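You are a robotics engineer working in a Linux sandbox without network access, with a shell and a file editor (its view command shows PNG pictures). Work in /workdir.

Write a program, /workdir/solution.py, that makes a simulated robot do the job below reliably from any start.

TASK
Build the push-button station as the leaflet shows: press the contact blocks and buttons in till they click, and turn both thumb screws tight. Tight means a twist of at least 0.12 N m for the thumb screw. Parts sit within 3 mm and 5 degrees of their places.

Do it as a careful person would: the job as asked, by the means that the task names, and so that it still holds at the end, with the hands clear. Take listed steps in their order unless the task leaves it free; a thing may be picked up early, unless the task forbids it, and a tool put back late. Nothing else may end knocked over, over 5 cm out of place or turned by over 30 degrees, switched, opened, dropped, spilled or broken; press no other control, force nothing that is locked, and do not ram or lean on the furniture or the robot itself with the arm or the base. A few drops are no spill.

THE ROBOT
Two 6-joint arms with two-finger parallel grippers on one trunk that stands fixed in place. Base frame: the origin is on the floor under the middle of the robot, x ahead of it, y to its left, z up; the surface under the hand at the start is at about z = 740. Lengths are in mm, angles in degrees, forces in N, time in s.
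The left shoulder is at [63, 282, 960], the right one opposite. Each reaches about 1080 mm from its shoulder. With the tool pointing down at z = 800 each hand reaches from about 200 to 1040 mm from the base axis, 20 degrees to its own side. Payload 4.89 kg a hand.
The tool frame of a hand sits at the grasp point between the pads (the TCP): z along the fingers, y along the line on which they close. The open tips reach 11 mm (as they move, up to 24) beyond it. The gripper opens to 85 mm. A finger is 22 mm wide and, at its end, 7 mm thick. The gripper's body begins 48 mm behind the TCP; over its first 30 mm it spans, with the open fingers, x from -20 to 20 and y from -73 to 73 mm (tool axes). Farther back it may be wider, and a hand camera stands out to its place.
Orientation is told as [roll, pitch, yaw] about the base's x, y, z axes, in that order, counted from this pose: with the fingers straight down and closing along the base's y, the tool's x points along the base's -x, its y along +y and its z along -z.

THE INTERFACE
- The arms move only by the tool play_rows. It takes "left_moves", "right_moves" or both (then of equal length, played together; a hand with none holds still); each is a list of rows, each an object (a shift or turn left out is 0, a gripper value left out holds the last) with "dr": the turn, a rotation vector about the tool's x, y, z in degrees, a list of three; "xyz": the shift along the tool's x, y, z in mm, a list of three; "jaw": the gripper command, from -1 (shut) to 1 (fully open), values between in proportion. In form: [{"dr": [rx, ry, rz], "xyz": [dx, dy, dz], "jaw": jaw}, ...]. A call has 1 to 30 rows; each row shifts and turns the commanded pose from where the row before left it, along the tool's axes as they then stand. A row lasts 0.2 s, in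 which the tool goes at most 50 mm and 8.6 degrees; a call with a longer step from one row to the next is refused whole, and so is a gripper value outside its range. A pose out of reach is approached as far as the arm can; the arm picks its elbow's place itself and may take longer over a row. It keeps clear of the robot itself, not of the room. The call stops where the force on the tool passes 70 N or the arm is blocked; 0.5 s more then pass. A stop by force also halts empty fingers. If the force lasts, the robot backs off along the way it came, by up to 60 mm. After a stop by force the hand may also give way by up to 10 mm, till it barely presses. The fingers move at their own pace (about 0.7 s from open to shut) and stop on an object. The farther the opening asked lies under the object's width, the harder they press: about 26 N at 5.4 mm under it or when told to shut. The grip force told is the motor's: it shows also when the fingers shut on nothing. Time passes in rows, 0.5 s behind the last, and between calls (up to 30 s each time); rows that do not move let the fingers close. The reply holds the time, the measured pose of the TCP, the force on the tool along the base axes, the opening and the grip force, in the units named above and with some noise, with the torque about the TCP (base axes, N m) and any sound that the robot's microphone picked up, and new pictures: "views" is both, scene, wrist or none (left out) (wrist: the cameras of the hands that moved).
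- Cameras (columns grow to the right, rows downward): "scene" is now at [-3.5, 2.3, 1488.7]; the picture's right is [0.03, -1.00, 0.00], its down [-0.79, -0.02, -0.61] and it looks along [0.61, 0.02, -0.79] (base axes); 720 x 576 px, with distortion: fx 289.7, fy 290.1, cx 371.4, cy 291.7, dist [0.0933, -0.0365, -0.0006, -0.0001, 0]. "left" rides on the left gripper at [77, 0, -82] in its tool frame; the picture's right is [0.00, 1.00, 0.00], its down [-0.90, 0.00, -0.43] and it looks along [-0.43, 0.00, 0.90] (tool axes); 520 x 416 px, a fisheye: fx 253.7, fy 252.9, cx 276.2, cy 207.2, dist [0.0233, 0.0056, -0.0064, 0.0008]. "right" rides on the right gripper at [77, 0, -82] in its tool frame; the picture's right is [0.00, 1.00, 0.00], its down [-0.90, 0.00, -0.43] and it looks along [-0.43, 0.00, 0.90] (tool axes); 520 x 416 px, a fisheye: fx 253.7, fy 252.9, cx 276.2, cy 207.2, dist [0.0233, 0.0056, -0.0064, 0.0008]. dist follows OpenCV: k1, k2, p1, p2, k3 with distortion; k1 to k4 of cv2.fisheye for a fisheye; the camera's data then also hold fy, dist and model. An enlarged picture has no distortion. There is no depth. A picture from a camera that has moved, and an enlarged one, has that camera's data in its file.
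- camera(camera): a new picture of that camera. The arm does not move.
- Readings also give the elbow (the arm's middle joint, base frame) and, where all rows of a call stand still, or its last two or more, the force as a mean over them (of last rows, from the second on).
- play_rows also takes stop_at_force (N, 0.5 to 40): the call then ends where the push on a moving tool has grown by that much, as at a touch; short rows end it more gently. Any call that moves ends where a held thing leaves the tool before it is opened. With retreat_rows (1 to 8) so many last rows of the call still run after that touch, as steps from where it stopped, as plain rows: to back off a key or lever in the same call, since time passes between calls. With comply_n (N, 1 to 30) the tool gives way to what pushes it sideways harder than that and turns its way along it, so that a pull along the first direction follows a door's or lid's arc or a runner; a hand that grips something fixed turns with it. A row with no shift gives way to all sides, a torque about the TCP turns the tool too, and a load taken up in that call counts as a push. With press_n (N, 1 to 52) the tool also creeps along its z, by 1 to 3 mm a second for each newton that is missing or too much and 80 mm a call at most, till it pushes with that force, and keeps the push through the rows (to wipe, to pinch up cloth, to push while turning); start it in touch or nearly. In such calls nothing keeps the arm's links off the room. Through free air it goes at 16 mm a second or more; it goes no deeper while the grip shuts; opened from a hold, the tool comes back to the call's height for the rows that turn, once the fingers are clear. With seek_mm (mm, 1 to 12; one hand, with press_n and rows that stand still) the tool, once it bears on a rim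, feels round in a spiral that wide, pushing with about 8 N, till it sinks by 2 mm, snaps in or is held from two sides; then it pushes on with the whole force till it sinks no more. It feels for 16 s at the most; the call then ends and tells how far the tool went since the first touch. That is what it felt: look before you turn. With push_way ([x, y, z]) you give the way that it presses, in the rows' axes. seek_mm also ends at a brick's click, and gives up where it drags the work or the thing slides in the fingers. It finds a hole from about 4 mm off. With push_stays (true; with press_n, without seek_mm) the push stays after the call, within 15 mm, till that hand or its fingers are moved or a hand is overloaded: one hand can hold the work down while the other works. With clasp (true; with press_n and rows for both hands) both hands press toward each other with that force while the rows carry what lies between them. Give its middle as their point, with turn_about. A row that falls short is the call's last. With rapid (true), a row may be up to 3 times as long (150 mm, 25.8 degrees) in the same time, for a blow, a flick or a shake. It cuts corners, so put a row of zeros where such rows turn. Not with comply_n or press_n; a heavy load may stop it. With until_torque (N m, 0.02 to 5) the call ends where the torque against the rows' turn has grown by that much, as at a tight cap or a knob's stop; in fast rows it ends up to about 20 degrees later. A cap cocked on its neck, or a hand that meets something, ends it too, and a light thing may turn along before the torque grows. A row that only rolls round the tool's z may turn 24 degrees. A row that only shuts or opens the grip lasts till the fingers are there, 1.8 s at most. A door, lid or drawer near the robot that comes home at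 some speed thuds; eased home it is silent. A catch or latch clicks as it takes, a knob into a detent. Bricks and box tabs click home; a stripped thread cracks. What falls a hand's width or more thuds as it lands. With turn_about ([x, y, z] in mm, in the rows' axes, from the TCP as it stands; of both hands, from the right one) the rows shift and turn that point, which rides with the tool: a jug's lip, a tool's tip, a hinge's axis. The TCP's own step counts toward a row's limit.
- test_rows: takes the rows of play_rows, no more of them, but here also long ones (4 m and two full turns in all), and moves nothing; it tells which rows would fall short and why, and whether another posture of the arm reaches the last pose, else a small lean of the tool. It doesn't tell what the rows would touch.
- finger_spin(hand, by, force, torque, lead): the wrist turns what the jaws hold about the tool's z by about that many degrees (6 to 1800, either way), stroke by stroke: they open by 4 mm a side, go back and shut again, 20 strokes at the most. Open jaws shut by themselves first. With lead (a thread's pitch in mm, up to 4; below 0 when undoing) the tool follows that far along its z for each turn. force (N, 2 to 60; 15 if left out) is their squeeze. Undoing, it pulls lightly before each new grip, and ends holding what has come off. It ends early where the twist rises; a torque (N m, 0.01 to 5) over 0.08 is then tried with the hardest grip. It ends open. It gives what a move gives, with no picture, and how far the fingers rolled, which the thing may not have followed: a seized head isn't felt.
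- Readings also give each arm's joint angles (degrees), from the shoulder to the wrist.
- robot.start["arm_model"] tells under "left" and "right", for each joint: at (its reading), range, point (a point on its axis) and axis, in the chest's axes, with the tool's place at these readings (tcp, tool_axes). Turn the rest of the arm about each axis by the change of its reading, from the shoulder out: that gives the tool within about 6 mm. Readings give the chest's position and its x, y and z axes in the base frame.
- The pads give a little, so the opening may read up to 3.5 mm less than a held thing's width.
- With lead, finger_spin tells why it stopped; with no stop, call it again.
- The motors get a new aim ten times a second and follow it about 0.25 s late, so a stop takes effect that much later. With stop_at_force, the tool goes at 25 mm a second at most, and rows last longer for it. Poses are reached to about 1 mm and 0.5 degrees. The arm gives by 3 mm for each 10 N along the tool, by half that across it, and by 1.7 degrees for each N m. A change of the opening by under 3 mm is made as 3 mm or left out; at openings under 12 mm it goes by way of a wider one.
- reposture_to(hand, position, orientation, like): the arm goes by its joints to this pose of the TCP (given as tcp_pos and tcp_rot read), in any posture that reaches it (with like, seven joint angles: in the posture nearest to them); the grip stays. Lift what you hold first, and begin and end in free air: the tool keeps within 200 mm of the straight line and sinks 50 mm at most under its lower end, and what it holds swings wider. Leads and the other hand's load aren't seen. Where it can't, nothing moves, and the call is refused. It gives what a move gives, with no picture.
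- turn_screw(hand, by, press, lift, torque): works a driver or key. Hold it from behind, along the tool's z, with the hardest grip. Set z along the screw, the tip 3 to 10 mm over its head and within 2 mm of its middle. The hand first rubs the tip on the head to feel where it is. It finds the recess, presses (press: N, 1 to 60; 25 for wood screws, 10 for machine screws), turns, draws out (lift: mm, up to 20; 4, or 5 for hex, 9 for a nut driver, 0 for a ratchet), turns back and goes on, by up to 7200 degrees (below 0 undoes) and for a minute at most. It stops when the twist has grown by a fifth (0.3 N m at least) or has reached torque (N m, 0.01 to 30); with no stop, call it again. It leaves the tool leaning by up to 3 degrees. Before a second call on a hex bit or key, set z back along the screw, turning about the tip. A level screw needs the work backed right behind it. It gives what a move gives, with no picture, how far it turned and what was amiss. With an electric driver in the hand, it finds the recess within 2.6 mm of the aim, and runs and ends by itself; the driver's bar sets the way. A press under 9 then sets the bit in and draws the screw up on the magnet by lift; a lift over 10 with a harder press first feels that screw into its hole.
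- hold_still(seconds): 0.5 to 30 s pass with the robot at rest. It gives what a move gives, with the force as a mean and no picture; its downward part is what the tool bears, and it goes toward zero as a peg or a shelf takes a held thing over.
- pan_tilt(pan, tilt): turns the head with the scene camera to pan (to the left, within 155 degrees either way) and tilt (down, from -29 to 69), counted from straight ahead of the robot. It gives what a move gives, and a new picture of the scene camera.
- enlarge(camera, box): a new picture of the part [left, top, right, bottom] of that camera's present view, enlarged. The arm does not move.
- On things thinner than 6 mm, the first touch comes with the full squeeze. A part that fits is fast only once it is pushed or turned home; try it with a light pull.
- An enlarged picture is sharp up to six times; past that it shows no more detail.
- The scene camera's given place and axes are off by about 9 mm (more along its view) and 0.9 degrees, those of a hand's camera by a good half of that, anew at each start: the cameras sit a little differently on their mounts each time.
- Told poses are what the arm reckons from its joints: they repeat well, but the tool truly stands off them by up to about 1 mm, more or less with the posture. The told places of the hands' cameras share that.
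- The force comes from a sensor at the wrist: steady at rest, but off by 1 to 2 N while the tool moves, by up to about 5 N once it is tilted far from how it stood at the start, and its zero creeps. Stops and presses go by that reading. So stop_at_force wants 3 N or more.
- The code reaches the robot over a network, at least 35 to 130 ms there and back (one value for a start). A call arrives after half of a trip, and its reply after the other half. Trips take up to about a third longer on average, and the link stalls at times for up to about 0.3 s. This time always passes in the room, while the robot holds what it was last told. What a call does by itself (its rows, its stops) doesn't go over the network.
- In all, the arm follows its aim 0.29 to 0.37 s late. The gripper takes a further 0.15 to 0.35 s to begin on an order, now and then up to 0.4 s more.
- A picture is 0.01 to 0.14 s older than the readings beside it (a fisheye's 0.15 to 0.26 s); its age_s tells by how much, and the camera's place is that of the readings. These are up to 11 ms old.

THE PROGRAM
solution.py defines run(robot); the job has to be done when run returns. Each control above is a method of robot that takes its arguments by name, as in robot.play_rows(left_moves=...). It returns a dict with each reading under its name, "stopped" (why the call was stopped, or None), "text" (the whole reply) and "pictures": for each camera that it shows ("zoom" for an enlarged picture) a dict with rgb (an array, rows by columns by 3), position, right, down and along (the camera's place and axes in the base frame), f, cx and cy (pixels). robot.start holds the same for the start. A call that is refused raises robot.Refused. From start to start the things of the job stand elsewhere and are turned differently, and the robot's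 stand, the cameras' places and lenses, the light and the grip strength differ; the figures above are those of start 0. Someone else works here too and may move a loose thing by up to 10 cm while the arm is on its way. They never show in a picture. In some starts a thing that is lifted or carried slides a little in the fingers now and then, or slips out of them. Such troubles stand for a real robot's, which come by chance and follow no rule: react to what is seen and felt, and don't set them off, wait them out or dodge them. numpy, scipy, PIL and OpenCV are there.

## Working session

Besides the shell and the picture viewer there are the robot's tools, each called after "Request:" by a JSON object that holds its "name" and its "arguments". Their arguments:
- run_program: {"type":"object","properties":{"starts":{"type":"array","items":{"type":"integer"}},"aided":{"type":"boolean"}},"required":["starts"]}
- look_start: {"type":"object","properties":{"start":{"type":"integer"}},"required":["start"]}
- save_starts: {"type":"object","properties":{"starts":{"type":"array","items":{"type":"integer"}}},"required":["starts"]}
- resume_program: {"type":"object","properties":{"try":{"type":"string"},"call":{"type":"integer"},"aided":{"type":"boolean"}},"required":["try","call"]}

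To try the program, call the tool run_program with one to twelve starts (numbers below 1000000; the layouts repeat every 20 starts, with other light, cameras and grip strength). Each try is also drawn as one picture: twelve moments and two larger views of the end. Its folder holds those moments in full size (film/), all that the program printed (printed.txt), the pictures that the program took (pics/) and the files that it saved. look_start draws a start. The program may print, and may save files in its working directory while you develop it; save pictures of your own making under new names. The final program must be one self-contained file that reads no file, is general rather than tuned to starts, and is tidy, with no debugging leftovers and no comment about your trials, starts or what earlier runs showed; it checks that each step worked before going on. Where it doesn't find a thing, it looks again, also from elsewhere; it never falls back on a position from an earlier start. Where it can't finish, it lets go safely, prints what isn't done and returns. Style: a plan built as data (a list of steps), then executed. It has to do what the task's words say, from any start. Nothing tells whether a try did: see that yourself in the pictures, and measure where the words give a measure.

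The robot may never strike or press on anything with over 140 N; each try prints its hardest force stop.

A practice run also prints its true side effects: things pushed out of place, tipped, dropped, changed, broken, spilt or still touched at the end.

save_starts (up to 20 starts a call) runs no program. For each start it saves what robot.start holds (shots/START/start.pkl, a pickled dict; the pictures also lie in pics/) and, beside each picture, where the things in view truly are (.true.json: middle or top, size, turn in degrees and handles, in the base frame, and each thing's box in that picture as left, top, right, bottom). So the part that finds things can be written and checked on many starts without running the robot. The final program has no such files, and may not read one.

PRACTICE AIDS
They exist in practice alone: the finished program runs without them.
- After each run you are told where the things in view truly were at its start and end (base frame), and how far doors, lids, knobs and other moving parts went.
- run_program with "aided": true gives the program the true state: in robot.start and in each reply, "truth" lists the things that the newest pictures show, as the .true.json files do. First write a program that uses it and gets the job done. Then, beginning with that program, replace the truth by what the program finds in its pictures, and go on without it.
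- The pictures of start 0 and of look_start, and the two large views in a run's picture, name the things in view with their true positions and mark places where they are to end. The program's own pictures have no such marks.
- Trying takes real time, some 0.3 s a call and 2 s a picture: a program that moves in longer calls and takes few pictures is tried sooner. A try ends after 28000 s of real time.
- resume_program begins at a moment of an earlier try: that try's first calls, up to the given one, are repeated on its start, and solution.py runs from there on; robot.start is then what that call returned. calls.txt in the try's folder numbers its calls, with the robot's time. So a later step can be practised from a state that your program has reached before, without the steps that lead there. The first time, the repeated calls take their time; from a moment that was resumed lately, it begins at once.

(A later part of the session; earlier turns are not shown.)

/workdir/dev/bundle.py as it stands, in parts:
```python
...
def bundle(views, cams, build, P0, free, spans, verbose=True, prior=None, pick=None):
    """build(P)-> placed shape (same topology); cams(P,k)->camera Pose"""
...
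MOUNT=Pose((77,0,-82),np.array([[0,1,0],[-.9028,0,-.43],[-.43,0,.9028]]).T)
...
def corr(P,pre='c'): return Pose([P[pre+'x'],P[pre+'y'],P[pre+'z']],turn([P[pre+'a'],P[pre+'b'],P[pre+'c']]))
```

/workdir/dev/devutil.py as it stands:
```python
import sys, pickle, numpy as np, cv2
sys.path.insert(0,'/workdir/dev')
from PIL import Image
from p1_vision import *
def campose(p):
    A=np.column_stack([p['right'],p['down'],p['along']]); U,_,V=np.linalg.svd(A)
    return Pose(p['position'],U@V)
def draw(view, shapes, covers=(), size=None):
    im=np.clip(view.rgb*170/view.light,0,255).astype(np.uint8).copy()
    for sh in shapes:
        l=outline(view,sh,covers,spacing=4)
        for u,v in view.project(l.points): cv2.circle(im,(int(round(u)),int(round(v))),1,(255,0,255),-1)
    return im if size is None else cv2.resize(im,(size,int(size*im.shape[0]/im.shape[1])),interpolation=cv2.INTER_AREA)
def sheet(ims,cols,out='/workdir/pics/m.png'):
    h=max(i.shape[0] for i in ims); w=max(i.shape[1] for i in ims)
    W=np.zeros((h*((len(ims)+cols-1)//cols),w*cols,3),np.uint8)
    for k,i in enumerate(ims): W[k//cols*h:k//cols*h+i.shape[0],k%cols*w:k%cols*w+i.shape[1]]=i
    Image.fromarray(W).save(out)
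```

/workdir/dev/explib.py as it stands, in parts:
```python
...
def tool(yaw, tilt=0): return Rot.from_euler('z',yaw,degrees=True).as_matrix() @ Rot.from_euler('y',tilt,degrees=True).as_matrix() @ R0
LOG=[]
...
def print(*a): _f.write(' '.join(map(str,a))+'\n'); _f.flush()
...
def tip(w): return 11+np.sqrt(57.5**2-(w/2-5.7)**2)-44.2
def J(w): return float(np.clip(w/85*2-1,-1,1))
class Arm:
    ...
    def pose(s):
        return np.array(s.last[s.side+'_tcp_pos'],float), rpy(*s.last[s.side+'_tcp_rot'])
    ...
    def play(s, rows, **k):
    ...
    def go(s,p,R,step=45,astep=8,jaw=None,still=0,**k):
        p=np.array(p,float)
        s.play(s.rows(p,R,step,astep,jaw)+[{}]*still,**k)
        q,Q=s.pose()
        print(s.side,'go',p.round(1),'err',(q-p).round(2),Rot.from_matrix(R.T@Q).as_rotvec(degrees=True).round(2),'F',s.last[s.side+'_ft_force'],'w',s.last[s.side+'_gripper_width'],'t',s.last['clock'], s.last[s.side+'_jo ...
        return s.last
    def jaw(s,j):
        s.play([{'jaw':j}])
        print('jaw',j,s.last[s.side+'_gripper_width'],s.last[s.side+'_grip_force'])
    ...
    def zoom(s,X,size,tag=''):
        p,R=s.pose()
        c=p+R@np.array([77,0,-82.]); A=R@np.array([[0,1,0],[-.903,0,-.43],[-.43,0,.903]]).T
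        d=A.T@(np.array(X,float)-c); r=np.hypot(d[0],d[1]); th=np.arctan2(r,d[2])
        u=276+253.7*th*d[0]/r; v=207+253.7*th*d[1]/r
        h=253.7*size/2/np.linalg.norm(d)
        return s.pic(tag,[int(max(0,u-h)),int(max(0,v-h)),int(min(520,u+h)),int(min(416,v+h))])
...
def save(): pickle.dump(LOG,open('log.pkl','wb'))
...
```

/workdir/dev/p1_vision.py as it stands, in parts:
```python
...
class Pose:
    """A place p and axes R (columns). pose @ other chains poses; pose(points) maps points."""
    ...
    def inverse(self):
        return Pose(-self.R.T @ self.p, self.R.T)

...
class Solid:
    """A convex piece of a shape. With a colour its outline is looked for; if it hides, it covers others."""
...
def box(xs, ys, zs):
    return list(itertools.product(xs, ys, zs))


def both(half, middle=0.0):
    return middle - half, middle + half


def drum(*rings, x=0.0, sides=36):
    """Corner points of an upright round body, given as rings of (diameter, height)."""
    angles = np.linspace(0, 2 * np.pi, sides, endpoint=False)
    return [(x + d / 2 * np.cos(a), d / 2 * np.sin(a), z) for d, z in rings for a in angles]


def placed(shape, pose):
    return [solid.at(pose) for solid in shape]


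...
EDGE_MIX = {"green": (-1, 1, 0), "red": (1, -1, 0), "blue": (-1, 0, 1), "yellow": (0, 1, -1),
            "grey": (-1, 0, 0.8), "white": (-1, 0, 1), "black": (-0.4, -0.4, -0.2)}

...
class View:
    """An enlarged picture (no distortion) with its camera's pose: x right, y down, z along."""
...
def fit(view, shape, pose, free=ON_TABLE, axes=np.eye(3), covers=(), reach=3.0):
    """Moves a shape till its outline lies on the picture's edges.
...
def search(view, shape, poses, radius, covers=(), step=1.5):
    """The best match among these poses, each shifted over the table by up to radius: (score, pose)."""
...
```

```bash
cd /workdir && ls runs; for r in runs/011* runs/012*; do sed 's/ \[[-0-9., ]*\] {.*}$//; s/err \(\[[^]]*\]\) \[[^]]*\]/err \1/' $r/dbg.txt | cut -c1-300; done
```

```text
002_start0
003_start0
004_start0
005_start0
006_start0
007_start1
007_start15
007_start2
007_start3
007_start4
007_start8
008_start0
009_start0
010_start0
011_start0
012_start0
right go [558.6 114.1 857.3] err [-0.14  0.48 -0.39] F [-0.5, -0.5, -0.1] w 14.1 t 30.8
right go [558.6 114.1 789.3] err [-0.54  0.28 -0.89] F [0.3, 0.2, 0.2] w 14.1 t 32.6
right go [558.6 114.1 789.3] err [0.46 0.48 0.31] F [-0.2, 0.1, 0.0] w 14.1 t 33.7
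right go [558.6 114.1 786.3] err [0.46 0.48 0.31] F [-0.4, 0.0, 0.0] w 14.1 t 35.1
right go [558.6 114.1 784.3] err [0.36 0.48 1.01] F [-0.2, -0.1, -0.5] w 14.1 t 36.4
right go [558.6 114.1 783.3] err [0.46 0.38 1.91] F [-0.2, -0.7, 2.5] w 14.1 t 37.7
right go [558.6 114.1 782.3] err [0.46 0.28 2.81] F [-0.6, -1.2, 4.2] w 14.1 t 39.0
right go [558.6 114.1 781.3] err [0.46 0.28 3.81] F [-1.1, -1.3, 6.6] w 14.1 t 40.3
right go [558.6 114.1 780.3] err [0.46 0.28 4.71] F [-1.8, -1.8, 8.8] w 14.1 t 41.6
right go [558.6 114.1 779.3] err [0.46 0.28 5.71] F [-2.3, -2.4, 10.9] w 14.1 t 42.9
right go [558.6 114.1 778.3] err [0.46 0.28 6.71] F [-2.9, -2.7, 12.9] w 14.1 t 44.1
right go [558.6 114.1 777.3] err [0.56 0.28 7.71] F [-3.6, -3.3, 14.8] w 14.1 t 45.4
right go [558.6 114.1 776.3] err [0.56 0.28 8.61] F [-4.0, -3.4, 17.1] w 14.1 t 46.7
right go [558.6 114.1 775.3] err [0.56 0.28 9.61] F [-4.4, -4.2, 19.4] w 14.1 t 48.0
right go [558.6 114.1 774.3] err [ 0.56  0.28 10.61] F [-5.2, -4.8, 21.5] w 14.1 t 49.3
right go [558.6 114.1 773.3] err [ 0.56  0.28 11.51] F [-5.5, -4.8, 23.7] w 14.1 t 50.5
right go [558.6 114.1 772.3] err [ 0.56  0.38 12.51] F [-5.9, -5.7, 25.4] w 14.1 t 51.8
right go [558.6 114.1 771.3] err [ 0.76  0.28 12.81] F [-6.0, -5.4, 26.6] w 14.1 t 53.1
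right go [558.6 114.1 770.3] err [0.86 0.08 8.21] F [-2.8, -3.7, 17.7] w 14.1 t 54.4
   TEXT {'heard': 'snap'}
right go [558.6 114.1 769.3] err [0.76 0.08 9.21] F [-2.0, -3.7, 19.3] w 14.1 t 55.7
right go [558.6 114.1 768.3] err [ 0.86  0.08 10.11] F [-2.7, -4.2, 21.9] w 14.1 t 57.0
right go [558.6 114.1 767.3] err [ 0.86  0.18 11.01] F [-3.4, -4.9, 23.7] w 14.1 t 58.3
right go [558.6 114.1 766.3] err [ 0.96  0.18 12.01] F [-4.2, -5.4, 25.6] w 14.1 t 59.5
right go [558.6 114.1 765.3] err [ 0.96  0.28 12.71] F [-4.7, -5.9, 27.4] w 14.1 t 60.9
right go [558.6 114.1 764.3] err [ 0.96  0.18 13.61] F [-4.5, -5.9, 27.5] w 14.1 t 62.2
right go [558.6 114.1 780.8] err [-0.14  0.18 -1.29] F [0.0, 0.0, -4.5] w 14.1 t 63.5
right go [558.6 114.1 782.3] err [ 0.16  0.18 -0.89] F [-0.1, -0.3, -4.6] w 14.1 t 64.8
right go [558.6 114.1 783.3] err [ 0.26  0.28 -1.39] F [-0.1, -0.2, -4.1] w 14.1 t 66.1
right go [558.6 114.1 784.3] err [ 0.26  0.28 -0.89] F [-0.5, -0.4, -5.3] w 14.1 t 67.4
right go [558.6 114.1 785.3] err [ 0.56 -0.32 -1.19] F [-0.1, -0.1, -5.2] w 14.1 t 68.7
   TEXT {'fingers rolled': 900.0, 'strokes': 6}
[552.8 153.6 818.3] [0.7, -0.5, -170.5] 217.2 [0.04, -0.06, -0.01]
left go [552.8 153.6 818.3] err [-0.7 -0.5  0.2] F [0.0, -0.9, 0.3] w 26.4 t 220.1
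left go [552.8 153.6 818.3] err [-0.7 -0.6  0.4] F [-0.4, -0.6, -0.7] w 26.4 t 224.2
left go [552.8 153.6 818.3] err [ 0.5  0.5 -0.5] F [-0.3, -0.8, -0.3] w 26.4 t 225.3
jaw -1 18.0 25.5
[0.06, 0.01, -0.02]
[-0.3, 0.1, 26.9] [0.06, -0.14, -0.01] [-0.9, -0.6, 0.1] []
[-0.3, 0.1, 24.0] [0.16, -0.02, 0.0] [0.0, -1.3, -0.1] []
[-0.2, 0.1, 20.9] [-0.03, -0.08, -0.01] [-0.5, 0.1, -0.4] []
[-0.2, 0.1, 17.7] [0.11, -0.08, -0.02] [-0.5, -0.8, -0.8] [('station lid', 67.0), ('thumb screw', -78.0), ('thumb screw', 100.0)]
[-0.2, 0.1, 14.8] [0.16, -0.09, 0.0] [-0.5, -1.1, -0.7] []
[-0.2, 0.1, 11.9] [0.21, -0.08, -0.01] [-0.5, -1.6, -0.7] []
[-0.2, 0.1, 8.8] [0.1, -0.11, -0.02] [-0.8, -0.9, -0.1] []
[-0.2, 0.1, 6.0] [0.01, -0.09, 0.01] [-0.6, -0.2, -0.8] [('station lid', 67.0), ('thumb screw', -90.0), ('thumb screw', 100.0)]
[-0.2, 0.1, 2.8] [0.13, -0.05, -0.01] [-0.3, -0.9, -0.6] []
[-0.2, 0.1, 0.0] [0.1, -0.09, -0.01] [-0.6, -0.8, -0.3] []
[-0.2, 0.1, -2.9] [0.09, -0.07, 0.01] [-0.4, -0.7, -0.8] []
[-0.2, 0.1, -6.2] [0.05, 0.04, 0.0] [0.2, -0.6, -0.7] [('station lid', 67.0), ('thumb screw', -102.0), ('thumb screw', 100.0)]
[-0.2, 0.1, -9.2] [0.1, 0.04, -0.01] [0.3, -0.8, -0.4] []
[-0.2, 0.1, -12.0] [0.0, -0.16, 0.0] [-1.1, -0.1, -0.7] []
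[-0.2, 0.1, -15.2] [0.07, -0.12, -0.01] [-0.8, -0.5, 0.0] []
[-0.2, 0.1, -18.1] [0.1, 0.0, -0.02] [0.0, -0.8, -1.1] [('station lid', 67.0), ('thumb screw', -114.0), ('thumb screw', 100.0)]
[-0.2, 0.1, -21.2] [0.1, -0.05, 0.0] [-0.5, -0.9, 0.3] []
[-0.2, 0.1, -24.1] [-0.08, 0.03, -0.01] [0.2, 0.4, 0.2] []
[-0.2, 0.1, -27.3] [0.12, 0.07, -0.02] [0.4, -0.8, -0.1] []
[-0.2, 0.1, -30.0] [0.16, -0.14, -0.01] [-1.0, -1.2, -0.1] [('station lid', 67.0), ('thumb screw', -126.0), ('thumb screw', 100.0)]
[-0.2, 0.1, -33.0] [0.05, -0.09, -0.01] [-0.7, -0.4, 0.2] []
[-0.2, 0.1, -36.2] [0.14, -0.1, -0.02] [-0.7, -1.1, -0.2] []
[-0.2, 0.1, -39.3] [0.06, -0.01, 0.0] [-0.1, -0.5, -0.1] []
[-0.2, 0.1, -42.0] [0.13, -0.04, -0.01] [-0.3, -0.9, -0.5] [('station lid', 67.0), ('thumb screw', -138.0), ('thumb screw', 100.0)]
jaw -0.2941176470588235 29.7 0.1
```

```bash
cd /workdir
cat > dev/e3.py <<'E'
def RZ(a): return Rot.from_euler('z',a,degrees=True).as_matrix()
def txt(r):
    d={k:v for k,v in r.items() if not k.startswith(('clock','text','pictures','truth','chest','head','left','right')) and v is not None}
    if d: print('   TEXT',d)
def ex(A,p,R,**k):
    A.go(p,R,still=1,**k); A.cmd=A.pose(); A.go(p,R,still=1); A.cmd=(np.array(p,float),R)
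def run(robot):
    L=Arm(robot,'left'); Rr=Arm(robot,'right')
    B=np.array([567.86,51.8,740.]); by=98.42; u=RZ(by)[:,0]
    seat=B+63*u; R=tool(by-90)
    z=lambda h: np.array([0,0,h+13+tip(14)])
    tr=lambda: print([(t['centre'],t['tilt'],t['yaw']) for t in LOG[-1]['truth'] if t['name']=='contact block' and t['centre'][2]>750])
    for off in ((1.5,0),(0,1.5),(0,-2.2),(-2.5,0),(0,0)):
        s=seat+R@np.array([off[0],off[1],0])
        Rr.go(s+z(60),R); ex(Rr,s+z(13),R,step=15)
        Rr.go(s+z(3),R,still=2,step=2); Rr.zoom(seat+[0,0,12],80,'off'); tr()
    Rr.jaw(J(26)); Rr.cmd=Rr.pose(); Rr.go(seat+z(40),R,step=10); Rr.zoom(seat+[0,0,12],80,'free'); tr()
    Rr.jaw(-1); ex(Rr,seat+[0,0,40+tip(0)],R)
    txt(Rr.go(seat+[0,0,15+tip(0)],R,step=2,stop_at_force=36)); Rr.zoom(seat+[0,0,12],80,'pressed'); tr()
    Rr.go(seat+z(60),R); Rr.jaw(1); Rr.zoom(seat+[0,0,12],80,'done'); tr()
    save()
E
cat dev/explib.py dev/e3.py > solution.py
```

```text
(no output)
```

Request:
{"name": "resume_program", "arguments": {"try": "runs/010_start0", "call": 21, "aided": true}}

```text
start 0: the program ran to its end; ended at 73 s after 36 calls; force stops 0; side effects: none; picture: runs/013_start0/film.png
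truly, at the start (base frame, mm): station base middle [569.0, 43.0, 762.0], turned 98.0 degrees; station lid middle [722.0, -23.0, 753.0], turned 63.0 degrees; contact block middle [398.0, 67.0, 747.0], turned 76.0 degrees; push button middle [483.0, 2.0, 756.0], turned 165.0 degrees; contact block middle [390.0, 140.0, 747.0], turned 94.0 degrees; push button middle [593.0, -217.0, 756.0], turned -136.0 degrees; contact block middle [532.0, 277.0, 747.0], turned -151.0 degrees; push button middle [699.0, -268.0, 756.0], turned 133.0 degrees; contact block middle [444.0, 257.0, 747.0], turned 6.0 degrees; mushroom button middle [450.0, -248.0, 762.0], turned -17.0 degrees; thumb screw middle [769.0, 222.0, 759.0], turned 100.0 degrees; thumb screw middle [777.0, 173.0, 759.0], turned 100.0 degrees; screw stand middle [773.0, 198.0, 750.0], turned -80.0 degrees; stick box middle [440.0, -525.0, 754.0], turned -90.0 degrees
truly, at the end (base frame, mm): station base middle [569.0, 43.0, 762.0], turned 98.0 degrees; station lid middle [722.0, -23.0, 753.0], turned 63.0 degrees; contact block middle [398.0, 67.0, 747.0], turned 76.0 degrees; push button middle [483.0, 2.0, 756.0], turned 165.0 degrees; contact block middle [390.0, 140.0, 747.0], turned 94.0 degrees; push button middle [593.0, -217.0, 756.0], turned -136.0 degrees; contact block middle [532.0, 277.0, 747.0], turned -151.0 degrees; push button middle [699.0, -268.0, 756.0], turned 133.0 degrees; contact block middle [559.0, 114.0, 758.0], turned 99.0 degrees; mushroom button middle [450.0, -248.0, 762.0], turned -17.0 degrees; thumb screw middle [769.0, 222.0, 759.0], turned 100.0 degrees; thumb screw middle [777.0, 173.0, 759.0], turned 100.0 degrees; screw stand middle [773.0, 198.0, 750.0], turned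 -80.0 degrees; leaflet middle [914.0, -14.0, 873.0], turned -91.0 degrees
```

```bash
cd /workdir && for r in runs/013*; do sed 's/ \[[-0-9., ]*\] {.*}$//; s/err \(\[[^]]*\]\) \[[^]]*\]/err \1/' $r/dbg.txt | cut -c1-300; done; python3 - <<'E'
import pickle,sys
sys.path.insert(0,'dev')
from devutil import *
L=pickle.load(open('runs/013_start0/log.pkl','rb'))
sheet([cv2.resize(e['pic']['rgb'],(300,300),interpolation=cv2.INTER_AREA) for e in L],4)
E
```

```text
right go [557.2 113.9 837.3] err [-0.35  0.1  -0.19] F [-0.2, -0.7, -0.3] w 14.1 t 30.6
right go [557.2 113.9 790.3] err [-0.75  0.2  -0.39] F [-0.3, 0.0, -0.5] w 14.1 t 32.3
right go [557.2 113.9 790.3] err [ 0.45  0.4  -0.29] F [-0.1, 0.2, -0.1] w 14.1 t 33.4
right go [557.2 113.9 780.3] err [0.85 0.2  4.61] F [-2.6, -2.4, 11.0] w 14.1 t 35.5
[([558.0, 115.0, 762.0], 0, 99.0)]
right go [558.4 115.6 837.3] err [ 0.08 -0.2   0.01] F [-0.1, 0.4, -0.4] w 14.1 t 36.6
right go [558.4 115.6 790.3] err [-0.02  0.2  -0.29] F [-0.2, -0.1, 0.0] w 14.1 t 38.3
right go [558.4 115.6 790.3] err [-0.02  0.3  -0.09] F [-0.2, 0.0, 0.1] w 14.1 t 39.4
right go [558.4 115.6 780.3] err [ 0.18 -0.    6.21] F [-2.4, -2.7, 12.6] w 14.1 t 41.5
[([559.0, 116.0, 763.0], 0, 98.0)]
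right go [559.  111.9 837.3] err [0.14 0.16 0.31] F [0.0, 0.2, -0.1] w 14.1 t 42.7
right go [559.  111.9 790.3] err [ 0.14 -0.04 -0.59] F [0.0, 0.5, 0.1] w 14.1 t 44.4
right go [559.  111.9 790.3] err [-0.06  0.16  0.31] F [-0.1, 0.6, 0.2] w 14.1 t 45.5
right go [559.  111.9 780.3] err [0.34 1.16 4.81] F [-0.5, 2.7, 9.4] w 14.1 t 47.5
[([559.0, 113.0, 762.0], 0, 99.0)]
right go [561.1 114.5 837.3] err [ 0.09 -0.09  0.51] F [-0.2, 0.4, 0.0] w 14.1 t 48.7
right go [561.1 114.5 790.3] err [ 0.19 -0.19  0.21] F [-0.4, 0.1, 0.0] w 14.1 t 50.4
right go [561.1 114.5 790.3] err [ 0.19 -0.29  0.21] F [-0.1, 0.2, 0.2] w 14.1 t 51.5
right go [561.1 114.5 780.3] err [0.19 0.01 6.51] F [-4.1, -2.8, 12.4] w 14.1 t 53.6
[([562.0, 115.0, 764.0], 0, 98.0)]
right go [558.6 114.1 837.3] err [-0.34  0.18  0.21] F [-0.1, 0.0, -0.4] w 14.1 t 54.8
right go [558.6 114.1 790.3] err [-0.24  0.48 -0.09] F [-0.1, -0.2, 0.2] w 14.1 t 56.5
right go [558.6 114.1 790.3] err [-0.34 -0.52 -0.09] F [-0.4, -0.4, 0.1] w 14.1 t 57.5
right go [558.6 114.1 780.3] err [-0.14 -0.22  1.81] F [-0.7, -0.3, 4.7] w 14.1 t 59.6
[([559.0, 114.0, 759.0], 0, 99.0)]
jaw -0.388235294117647 26.0 0.0
right go [558.6 114.1 817.3] err [-0.14 -0.42 -1.29] F [-0.3, -0.5, -0.5] w 26.0 t 62.9
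[([559.0, 114.0, 759.0], 0, 99.0)]
jaw -1 0.0 20.3
right go [558.6 114.1 804. ] err [-0.24  0.08 -1.82] F [-0.1, -0.2, 0.1] w 0.0 t 65.4
right go [558.6 114.1 804. ] err [ 0.16 -0.12  0.18] F [-0.2, 0.2, -0.3] w 0.0 t 66.5
right go [558.6 114.1 779. ] err [ 0.76  0.28 16.98] F [-8.0, -4.6, 33.6] w 0.0 t 69.8
   TEXT {'heard': 'snap'}
[([559.0, 114.0, 758.0], 1, 99.0)]
right go [558.6 114.1 837.3] err [ 0.56 -0.12  0.41] F [-0.5, -0.1, -0.6] w 0.0 t 71.0
jaw 1 85.1 0.0
[([559.0, 114.0, 758.0], 0, 99.0)]
```

View /workdir/pics/m.png

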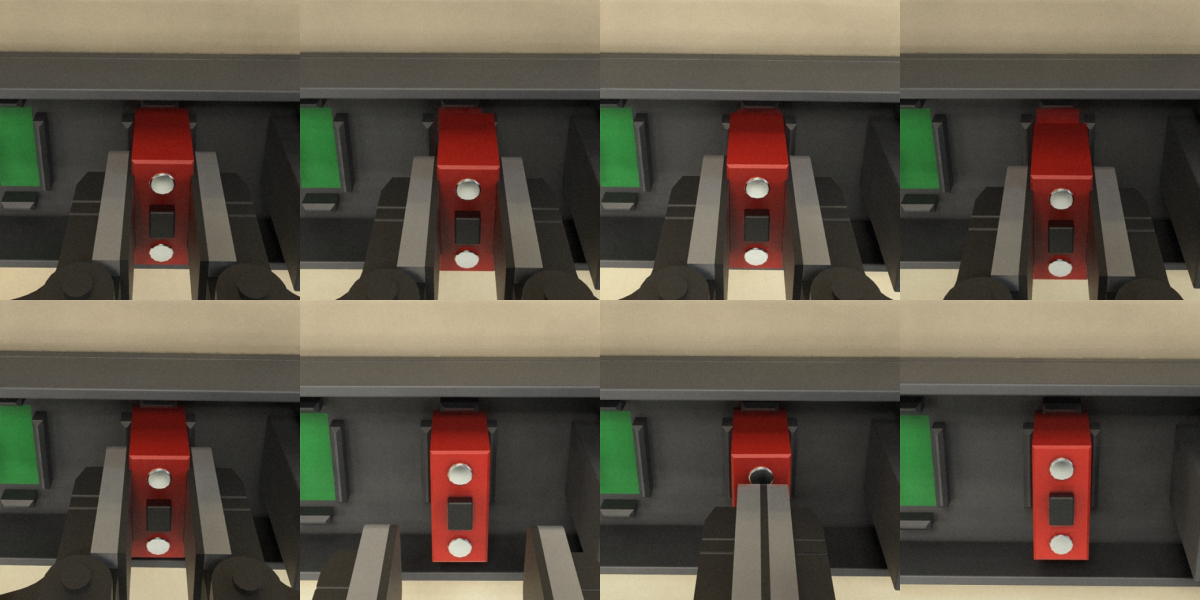

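```bash
cd /workdir
cat > dev/e3.py <<'E'
def RZ(a): return Rot.from_euler('z',a,degrees=True).as_matrix()
def txt(r):
    d={k:v for k,v in r.items() if not k.startswith(('clock','text','pictures','truth','chest','head','left','right')) and v is not None}
    if d: print('   TEXT',d)
def ex(A,p,R,**k):
    A.go(p,R,still=1,**k); A.cmd=A.pose(); A.go(p,R,still=1); A.cmd=(np.array(p,float),R)
def run(robot):
    L=Arm(robot,'left'); Rr=Arm(robot,'right')
    B=np.array([567.86,51.8,740.]); by=98.42; u=RZ(by)[:,0]
    seat=B+63*u; R=tool(by-90)
    z=lambda h: np.array([0,0,h+13+tip(14)])
    tr=lambda: print([(t['centre'],t['tilt'],t['yaw']) for t in robot.camera(camera='right')['truth'] if t['name'] in('contact block','station base') and t['centre'][2]>750])
    for off,F,S in (((1.2,0),6,2),((0,1.2),6,2),((-1.5,-1.5),6,3),((.7,.7),4,1.5),((-2.5,1),20,4)):
        s=seat+R@np.array([off[0],off[1],0])
        Rr.go(s+z(30),R); ex(Rr,s+z(11),R,step=15)
        Rr.play([{},{}],press_n=F,seek_mm=S); txt(Rr.last); Rr.cmd=Rr.pose(); print((Rr.cmd[0]-seat-z(0)).round(2),Rr.last['right_tcp_rot'],Rr.last['right_ft_force'],Rr.last['clock']); tr()
        if 'heard' in Rr.last: break
        Rr.go(Rr.cmd[0]+[0,0,15],R,step=5)
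    save()
E
cat dev/explib.py dev/e3.py > solution.py
```

```text
(no output)
```

Request:
{"name": "resume_program", "arguments": {"try": "runs/010_start0", "call": 21, "aided": true}}

```text
start 0: the program ran to its end; ended at 106 s after 29 calls; force stops 0; side effects: pb block stop is still touched; picture: runs/014_start0/film.png
truly, at the start (base frame, mm): station base middle [569.0, 43.0, 762.0], turned 98.0 degrees; station lid middle [722.0, -23.0, 753.0], turned 63.0 degrees; contact block middle [398.0, 67.0, 747.0], turned 76.0 degrees; push button middle [483.0, 2.0, 756.0], turned 165.0 degrees; contact block middle [390.0, 140.0, 747.0], turned 94.0 degrees; push button middle [593.0, -217.0, 756.0], turned -136.0 degrees; contact block middle [532.0, 277.0, 747.0], turned -151.0 degrees; push button middle [699.0, -268.0, 756.0], turned 133.0 degrees; contact block middle [444.0, 257.0, 747.0], turned 6.0 degrees; mushroom button middle [450.0, -248.0, 762.0], turned -17.0 degrees; thumb screw middle [769.0, 222.0, 759.0], turned 100.0 degrees; thumb screw middle [777.0, 173.0, 759.0], turned 100.0 degrees; screw stand middle [773.0, 198.0, 750.0], turned -80.0 degrees; stick box middle [440.0, -525.0, 754.0], turned -90.0 degrees
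truly, at the end (base frame, mm): station base middle [567.0, 44.0, 762.0], turned 99.0 degrees; station lid middle [722.0, -23.0, 753.0], turned 63.0 degrees; contact block middle [398.0, 67.0, 747.0], turned 76.0 degrees; push button middle [483.0, 2.0, 756.0], turned 165.0 degrees; contact block middle [390.0, 140.0, 747.0], turned 94.0 degrees; push button middle [593.0, -217.0, 756.0], turned -136.0 degrees; contact block middle [532.0, 277.0, 747.0], turned -151.0 degrees; push button middle [699.0, -268.0, 756.0], turned 133.0 degrees; contact block middle [556.0, 115.0, 758.0], turned 99.0 degrees; thumb screw middle [769.0, 222.0, 759.0], turned 100.0 degrees; screw stand middle [773.0, 198.0, 750.0], turned -80.0 degrees; leaflet middle [914.0, -14.0, 873.0], turned -91.0 degrees
```

```bash
cd /workdir && for r in runs/014*; do grep -v "^right go" $r/dbg.txt | cut -c1-500; done
```

```text
STOP stopped in row 2 (right hand): it sank and bears again, or is held from two sides; the commanded pose is now the measured one
   TEXT {'stopped': 'stopped in row 2 (right hand): it sank and bears again, or is held from two sides; the commanded pose is now the measured one', 'the right tool went since the first touch': [0.6, -2.7, -2.8], 'stopped in row 2 (right hand)': 'it sank and bears again, or is held from two sides; the commanded pose is now the measured one'}
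[-0.14 -2.32  4.91] [-0.2, -0.2, 8.1] [-0.2, -1.3, 0.9] 41.9
[([569.0, 41.0, 762.0], 0, 98.0), ([559.0, 112.0, 759.0], 0, 98.0)]
STOP stopped in row 2 (right hand): it sank and bears again, or is held from two sides; the commanded pose is now the measured one
   TEXT {'stopped': 'stopped in row 2 (right hand): it sank and bears again, or is held from two sides; the commanded pose is now the measured one', 'the right tool went since the first touch': [-0.2, -3.8, -4.8], 'stopped in row 2 (right hand)': 'it sank and bears again, or is held from two sides; the commanded pose is now the measured one'}
[-0.44 -2.92  4.61] [-0.4, 0.2, 8.2] [-0.4, -2.8, 1.5] 55.5
[([569.0, 40.0, 762.0], 0, 98.0), ([558.0, 111.0, 759.0], 0, 98.0)]
STOP stopped in row 2 (right hand): it sank and bears again, or is held from two sides; the commanded pose is now the measured one
   TEXT {'stopped': 'stopped in row 2 (right hand): it sank and bears again, or is held from two sides; the commanded pose is now the measured one', 'the right tool went since the first touch': [-2.7, -4.1, -4.8], 'stopped in row 2 (right hand)': 'it sank and bears again, or is held from two sides; the commanded pose is now the measured one'}
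[-0.74 -4.82  4.71] [0.2, 0.0, 8.2] [-0.1, -3.8, 1.9] 71.9
[([568.0, 39.0, 762.0], 0, 98.0), ([558.0, 110.0, 759.0], 1, 98.0)]
STOP stopped in row 2 (right hand): it sank and bears again, or is held from two sides; the commanded pose is now the measured one
   TEXT {'stopped': 'stopped in row 2 (right hand): it sank and bears again, or is held from two sides; the commanded pose is now the measured one', 'the right tool went since the first touch': [-2.7, -3.2, -4.9], 'stopped in row 2 (right hand)': 'it sank and bears again, or is held from two sides; the commanded pose is now the measured one'}
[-3.14 -3.12  4.61] [-0.1, -0.5, 7.7] [1.0, 1.0, 1.1] 90.3
[([567.0, 41.0, 762.0], 0, 99.0), ([556.0, 111.0, 759.0], 1, 98.0)]
STOP stopped in row 2 (right hand): it sank and bears again, or is held from two sides; the commanded pose is now the measured one
   TEXT {'stopped': 'stopped in row 2 (right hand): it sank and bears again, or is held from two sides; the commanded pose is now the measured one', 'the right tool went since the first touch': [-5.3, -1.1, -6.4], 'heard': 'snap', 'stopped in row 2 (right hand)': 'it sank and bears again, or is held from two sides; the commanded pose is now the measured one'}
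[-2.84  0.18  3.01] [-0.2, 0.1, 9.1] [-0.2, -0.1, 1.9] 105.5
[([567.0, 44.0, 762.0], 0, 99.0), ([556.0, 115.0, 758.0], 0, 99.0)]
```

```bash
cd /workdir
ls shots/0 shots/0/pics; python3 - <<'E'
import json,glob,numpy as np
S={'L':np.array([60,420]),'R':np.array([60,-420])}
for s in range(20):
    T={}
    f=glob.glob(f'shots/{s}/pics/*scene*.true.json')[0]
    t=json.load(open(f)); t=t if isinstance(t,list) else t['things']
    g=lambda n:[x for x in t if x['name']==n]
    b=g('station base')[0]; u=np.array([np.cos(np.radians(b['yaw'])),np.sin(np.radians(b['yaw']))]); c=np.array(b['centre'][:2])+8.5*u
    d=lambda p,k:int(np.linalg.norm(np.array(p[:2])-S[k]))
    o=f"{s:2d} base {c.round()} {b['yaw']:5.0f} holes L{max(d(c+x*u,'L') for x in(-102,102))} R{max(d(c+x*u,'R') for x in(-102,102))} seats L{max(d(c+x*u,'L') for x in(-63,63))} R{max(d(c+x*u,'R') for x in(-63,63))}"
    for n,k in(('station lid','lid'),('thumb screw','scr'),('contact block','blk'),('push button','btn'),('mushroom button','mus')):
        if g(n): o+=f" {k}{len(g(n))} L{max(d(x['centre'],'L') for x in g(n))} R{max(d(x['centre'],'R') for x in g(n))}"
    print(o)
E
```

```text
shots/0:
pics
start.pkl

shots/0/pics:
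000_left.json
000_left.png
000_left.true.json
000_right.json
000_right.png
000_right.true.json
000_scene.json
000_scene.png
000_scene.true.json
 0 base [568.  51.]    98 holes L702 R755 seats L672 R730 lid1 L796 R771 scr2 L758 R956 blk4 L493 R841 btn3 L938 R656 mus1 L773 R426
 1 base [470. 133.]  -160 holes L565 R775 seats L539 R741 lid1 L816 R639 scr2 L683 R913 blk4 L637 R916 btn3 L710 R662 mus1 L694 R537
 2 base [525.  27.]   -91 holes L678 R720 seats L650 R690 lid1 L588 R495 scr2 L601 R960 blk4 L680 R940 btn3 L870 R681 mus1 L784 R304
 3 base [593. -59.]  -174 holes L788 R734 seats L759 R699 lid1 L895 R603 scr2 L711 R778 blk4 L750 R862 btn3 L716 R522 mus1 L880 R336
 4 base [582.  62.]   -92 holes L693 R785 seats L668 R755 lid1 L715 R923 scr2 L558 R898 blk4 L747 R945 btn3 L905 R634 mus1 L744 R563
 5 base [458.  11.]   -88 holes L650 R662 seats L619 R632 lid1 L641 R703 scr2 L497 R853 blk4 L585 R881 btn3 L911 R534 mus1 L659 R443
 6 base [ 700. -277.]   174 holes L1024 R752 seats L994 R715 lid1 L821 R719 scr2 L710 R919 blk4 L712 R897 btn3 L987 R620 mus1 L973 R484
 7 base [428. 257.]  -107 holes L426 R870 seats L414 R832 lid1 L662 R743 scr2 L509 R905 blk4 L651 R977 btn3 L929 R644 mus1 L679 R489
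 8 base [448.  69.]    85 holes L589 R711 seats L562 R677 lid1 L661 R651 scr2 L481 R852 blk4 L639 R899 btn3 L931 R475 mus1 L876 R530
 9 base [438. -16.]   -80 holes L667 R619 seats L632 R593 lid1 L653 R770 scr2 L491 R871 blk4 L604 R824 btn3 L783 R646 mus1 L731 R428
10 base [351. -22.]   -87 holes L619 R575 seats L585 R543 lid1 L678 R688 scr2 L535 R825 blk4 L693 R1009 btn3 L852 R592 mus1 L570 R574
11 base [449.  78.]   -85 holes L596 R709 seats L565 R678 lid1 L779 R684 scr2 L610 R962 blk4 L634 R887 btn3 L859 R596 mus1 L767 R382
12 base [598. 108.]   -79 holes L693 R814 seats L664 R789 lid1 L747 R788 scr2 L539 R932 blk4 L579 R849 btn3 L740 R741 mus1 L793 R523
13 base [601.  47.]    77 holes L700 R799 seats L682 R766 lid1 L721 R860 scr2 L578 R958 blk4 L680 R1017 btn3 L837 R758 mus1 L855 R475
14 base [505.  52.]  -102 holes L631 R737 seats L609 R703 lid1 L686 R740 scr2 L593 R967 blk4 L441 R906 btn3 L744 R562 mus1 L765 R370
15 base [309. -77.]   -82 holes L653 R501 seats L616 R470 lid1 L653 R636 scr2 L402 R811 blk4 L571 R870 btn3 L909 R478 mus1 L728 R341
16 base [514.  18.]   -88 holes L681 R702 seats L651 R674 lid1 L733 R724 scr2 L509 R814 blk4 L637 R910 btn3 L907 R602 mus1 L646 R436
17 base [512.  30.]   -93 holes L664 R716 seats L637 R685 lid1 L717 R706 scr2 L588 R898 blk4 L587 R964 btn3 L853 R465 mus1 L437 R572
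18 base [ 422. -163.]    91 holes L775 R508 seats L740 R482 lid1 L609 R647 scr2 L735 R880 blk4 L692 R959 btn3 L964 R494 mus1 L1005 R557
19 base [362. -56.]  -173 holes L614 R551 seats L593 R520 lid1 L548 R696 scr2 L483 R859 blk4 L486 R808 btn3 L825 R542 mus1 L743 R437
```

```bash
cd /workdir
cd dev && sed -i 's/"white": (-1, 0, 1)/"white": (-0.5, 0, 1)/' p1_vision.py && cat > measure4.py <<'E'
from bundle import *
L=pickle.load(open('/workdir/runs/008_start0/log.pkl','rb'))
tint=np.array([1,0.9135,0.731])
def run(E,build,P0,fixed,X0):
    V=[View(e['pic'],campose(e['pic']),tint) for e in E]; tcp=[Pose(*e['pose'])@MOUNT for e in E]
    # each view gets own object pose -> move cameras instead
    base=[]
    for v,t,x in zip(V,tcp,X0):
        v.camera=t
        sc,p=search(v,build(P0),[Pose(x)],12,step=1.0); p,sh=fit(v,build(P0),p,(10,10,10,0,0,0),reach=2); print(round(sc,2),round(sh,2),(p.p-x).round(1))
        base.append(p.inverse()@t)
    vk={f'v{k}{a}':0. for k in range(len(E)) for a in 'xyzabc'}
    cams=lambda P,k: corr(P,f'v{k}')@base[k]
    dims=[k for k in P0 if k not in fixed]; P=dict(P0,**vk); prior={k:(.05 if k[-1] in 'xyz' else 1) for k in vk}; prior.update({k:.1 for k in dims})
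    P=bundle(V,cams,build,P,dims+list(vk),[2,1.5,1,.6,.4],prior=prior,verbose=False)
    print({k:round(float(P[k]),2) for k in P0})
    return [draw(v,[build(P)],size=400) for v in V]
def tip(w): return 11+np.sqrt(57.5**2-(w/2-5.7)**2)-44.2
def fingers(e,w):
    t=tip(w); return placed([Solid(None,box(both(12),(s*(w/2-.5),s*(w/2+16)),(t-60,t+1))) for s in(-1,1)],Pose(*e['pose']))
def button(P):
    return [Solid('black',drum((P['b']-2*P['c'],0),(P['b'],P['c']),(P['b'],P['h1']))),Solid('black',drum((30,P['h1']),(30,P['h2']))),
            Solid(None,drum((30,P['h2']),(30,P['h3']-1),(28,P['h3']))),Solid('blue',drum((P['d'],P['h3']),(P['d'],P['h4']),(P['d2'],P['h5']),(P['d3'],33)))]
def mush(P):
    return [Solid('black',drum((P['b']-2*P['c'],0),(P['b'],P['c']),(P['b'],P['h1']))),Solid('black',drum((30,P['h1']),(30,P['h2']))),
            Solid(None,drum((18,P['h2']),(18,P['h3']))),Solid('red',drum((P['d0'],P['h3']),(40,P['h3b']),(40,P['h4']),(P['d2'],P['h5']),(24,P['h6']),(10,44)))]
def screw(P):
    return [Solid('black',drum((P['d'],P['h']),(P['d'],30))),Solid('grey',drum((P['s'],P['b']),(P['s'],P['h'])))]
ims=[]
import p1_vision
_o=p1_vision.outline
for i,(b,P0,w,top,fixed) in enumerate([(button,dict(b=22,c=1,h1=14,h2=19,h3=23,d=25,h4=31,d2=23,h5=32.5,d3=12),25,33,['h3']),(mush,dict(b=22,c=1,h1=14,h2=22,h3=27,d0=34,h3b=30,h4=38,d2=35,h5=41,h6=43),40,44,[]),(screw,dict(d=18,h=16,s=5,b=0),18,30,['b'])]):
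    E=L[3*i:3*i+3]; X0=[E[k]['pose'][0]-[0,0,tip(w)+top-11] for k in (0,1,1)]
    _V=View.__init__
    cov=[fingers(E[k],w) for k in (0,1,1)]
    ims+=run(E,b,P0,fixed,X0)
sheet(ims,3)
E
python3 measure4.py
```

```text
0.57 0.33 [ 5.2  2.3 -0.6]
0.57 0.3 [-2.6  6.5 -2.5]
0.35 0.38 [-0.4  6.5 -3.4]
{'b': 22.03, 'c': 2.2, 'h1': 14.49, 'h2': 21.54, 'h3': 23.0, 'd': 25.57, 'h4': 33.23, 'd2': 23.18, 'h5': 35.4, 'd3': 12.0}
0.57 0.49 [6.5 2.3 1.5]
0.61 0.4 [-2.3  7.7 -0.2]
0.43 0.39 [-1.2  4.5 -2.7]
{'b': 21.85, 'c': 1.43, 'h1': 14.34, 'h2': 21.23, 'h3': 28.91, 'd0': 34.94, 'h3b': 30.62, 'h4': 31.5, 'd2': 38.78, 'h5': 40.97, 'h6': 43.0}
0.52 0.44 [-8.6 -0.7  0.3]
0.4 0.4 [-0.9  7.6 -2.7]
0.59 0.6 [-1.8 -1.1  1.9]
{'d': 22.02, 'h': 15.88, 's': 6.74, 'b': 0.0}
```

View /workdir/pics/m.png

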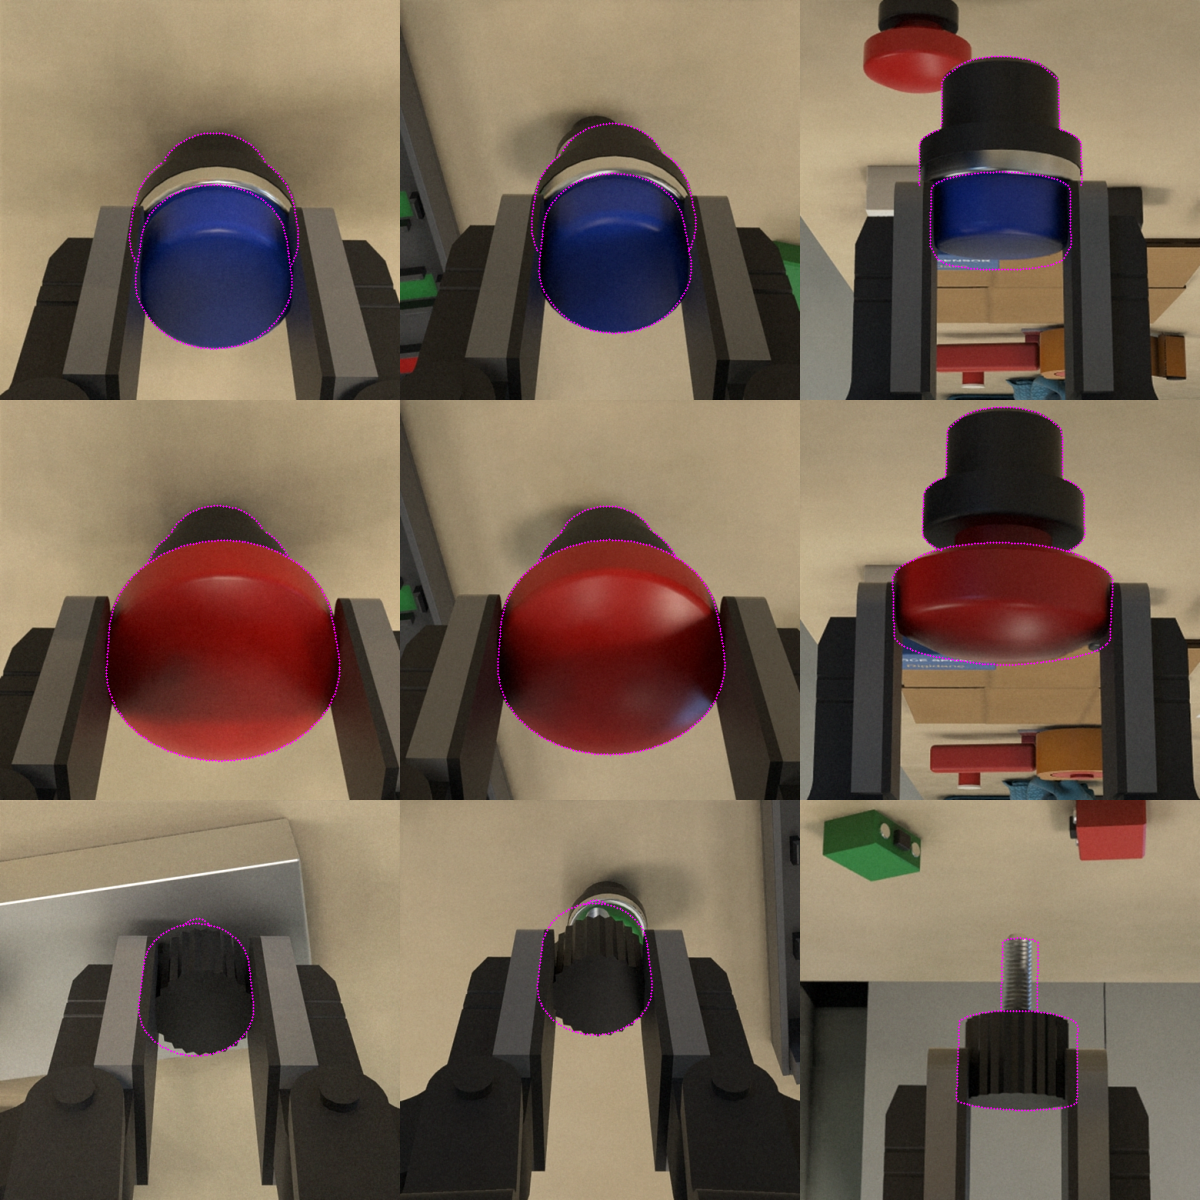

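```bash
cd /workdir && cat > dev/e3.py <<'E'
def RX(a): return Rot.from_euler('x',a,degrees=True).as_matrix()
def run(robot):
    L=Arm(robot,'left'); Rr=Arm(robot,'right')
    Rr.go([400,-310,1280],tool(0)); L.go([480,250,900],tool(0))
    def t(A,p,R,show=False):
        rows=A.rows(np.array(p,float),R,step=100,astep=15)
        r=robot.test_rows(**{A.side+'_moves':rows})
        if show: print({k:v for k,v in r.items() if not k.startswith(('left_','right_','truth','chest'))})
        return r['text']
    ok=t(L,[500,200,800],tool(0),True); t(L,[1100,200,800],tool(0),True); t(L,[200,420,770],tool(0),True)
    def short(s): return '.' if s==ok or 'short' not in s else 'X'
    for y in (450,400,350,300,200,100):
        for z in (765,900):
            print(y,z,[(x,''.join(short(t(L,[x,y,z],tool(a))) for a in (-120,0,120))) for x in (230,260,290,330)])
    for z in (765,850,920): print(z,[(r,short(t(L,[60+r*.8,420-r*.6,z],tool(0)))) for r in (880,895,905,915,925)])
    for x in (330,400,480,560,640):
        print('V',x,[(y,''.join(short(t(L,[x,y+13,830],RX(-45)@tool(a))) for a in (-90,0,90))) for y in (-250,-120,0,120,250)])
    print(robot.camera(camera='left').keys())
E
cat dev/explib.py dev/e3.py > solution.py; python3 - <<'E'
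import json,glob,numpy as np
out=[]
for s in range(20):
    t=json.load(open(glob.glob(f'shots/{s}/pics/*scene*.true.json')[0])); t=t if isinstance(t,list) else t['things']
    for x in t:
        if x['name'] in('contact block','push button','mushroom button','thumb screw','station lid'):
            d=[int(np.hypot(x['centre'][0]-60,x['centre'][1]-y)) for y in(420,-420)]
            if min(d)<300: out.append((s,x['name'][:4],x['centre'][:2],d))
print(out)
E
```

```text
[(14, 'cont', [339.0, 442.0], [279, 906])]
```

Request:
{"name": "run_program", "arguments": {"starts": [0], "aided": true}}

```text
start 0: the program ran to its end; ended at 23 s after 240 calls; force stops 0; side effects: none; picture: runs/015_start0/film.png
truly, at the start (base frame, mm): station base middle [569.0, 43.0, 762.0], turned 98.0 degrees; station lid middle [722.0, -23.0, 753.0], turned 63.0 degrees; contact block middle [398.0, 67.0, 747.0], turned 76.0 degrees; push button middle [483.0, 2.0, 756.0], turned 165.0 degrees; contact block middle [390.0, 140.0, 747.0], turned 94.0 degrees; push button middle [593.0, -217.0, 756.0], turned -136.0 degrees; contact block middle [532.0, 277.0, 747.0], turned -151.0 degrees; push button middle [699.0, -268.0, 756.0], turned 133.0 degrees; contact block middle [444.0, 257.0, 747.0], turned 6.0 degrees; mushroom button middle [450.0, -248.0, 762.0], turned -17.0 degrees; thumb screw middle [769.0, 222.0, 759.0], turned 100.0 degrees; thumb screw middle [777.0, 173.0, 759.0], turned 100.0 degrees; screw stand middle [773.0, 198.0, 750.0], turned -80.0 degrees; stick box middle [440.0, -525.0, 754.0], turned -90.0 degrees
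truly, at the end (base frame, mm): station base middle [569.0, 43.0, 762.0], turned 98.0 degrees; station lid middle [722.0, -23.0, 753.0], turned 63.0 degrees; contact block middle [398.0, 67.0, 747.0], turned 76.0 degrees; push button middle [483.0, 2.0, 756.0], turned 165.0 degrees; contact block middle [390.0, 140.0, 747.0], turned 94.0 degrees; push button middle [593.0, -217.0, 756.0], turned -136.0 degrees; contact block middle [532.0, 277.0, 747.0], turned -151.0 degrees; push button middle [699.0, -268.0, 756.0], turned 133.0 degrees; contact block middle [444.0, 257.0, 747.0], turned 6.0 degrees; mushroom button middle [450.0, -248.0, 762.0], turned -17.0 degrees; thumb screw middle [769.0, 222.0, 759.0], turned 100.0 degrees; thumb screw middle [777.0, 173.0, 759.0], turned 100.0 degrees; screw stand middle [773.0, 198.0, 750.0], turned -80.0 degrees
```

```bash
cd /workdir && cut -c1-900 runs/015*/dbg.txt | tail -n +3
```

```text
{'stopped': None, 'text': 'every row is in reach', 'every row is in reach': '', 'pictures': {}}
{'stopped': None, 'text': 'left hand would fall short: row 6, 7 (row 6: joint 3 at its end (1 is at the shoulder); short by 56.0 mm and 0.0 degrees; no clear posture reaches the last pose from here)', 'left hand would fall short': 'row 6, 7 (row 6: joint 3 at its end (1 is at the shoulder); short by 56.0 mm and 0.0 degrees; no clear posture reaches the last pose from here)', 'pictures': {}}
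{'stopped': None, 'text': "left hand would fall short: row 3, 4 (row 3: the arm would meet the robot's body; short by 44.0 mm and 0.0 degrees; no clear posture reaches the last pose from here; it does with the tool turned by [0.0, 15.0, 0.0] degrees about the base axes)", 'left hand would fall short': "row 3, 4 (row 3: the arm would meet the robot's body; short by 44.0 mm and 0.0 degrees; no clear posture reaches the last pose from here; it does with the tool turned by [0.0, 15.0, 0.0] degrees about the base axes)", 'pictures': {}}
450 765 [(230, 'XXX'), (260, 'XXX'), (290, 'XXX'), (330, 'XXX')]
450 900 [(230, 'XXX'), (260, '..X'), (290, '...'), (330, '...')]
400 765 [(230, 'XXX'), (260, 'XXX'), (290, 'XXX'), (330, 'XXX')]
400 900 [(230, 'XXX'), (260, '..X'), (290, '...'), (330, '...')]
350 765 [(230, 'XXX'), (260, 'XXX'), (290, 'XXX'), (330, '...')]
350 900 [(230, 'XXX'), (260, '.X.'), (290, '...'), (330, '...')]
300 765 [(230, 'XXX'), (260, 'XXX'), (290, 'XXX'), (330, '...')]
300 900 [(230, '.X.'), (260, '...'), (290, '...'), (330, '...')]
200 765 [(230, '...'), (260, '...'), (290, '...'), (330, '...')]
200 900 [(230, '...'), (260, '...'), (290, '...'), (330, '...')]
100 765 [(230, '...'), (260, '...'), (290, '...'), (330, '...')]
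100 900 [(230, '...'), (260, '...'), (290, '...'), (330, '...')]
765 [(880, '.'), (895, '.'), (905, '.'), (915, '.'), (925, '.')]
850 [(880, '.'), (895, '.'), (905, '.'), (915, '.'), (925, 'X')]
920 [(880, '.'), (895, '.'), (905, '.'), (915, 'X'), (925, 'X')]
V 330 [(-250, '...'), (-120, '...'), (0, '...'), (120, '...'), (250, '...')]
V 400 [(-250, '...'), (-120, '...'), (0, '...'), (120, '...'), (250, '...')]
V 480 [(-250, '...'), (-120, '...'), (0, '...'), (120, '...'), (250, '...')]
V 560 [(-250, '...'), (-120, '...'), (0, '...'), (120, '...'), (250, '...')]
V 640 [(-250, '...'), (-120, '...'), (0, '...'), (120, '...'), (250, '...')]
dict_keys(['stopped', 'text', 'taken', 'truth', 'pictures'])
```

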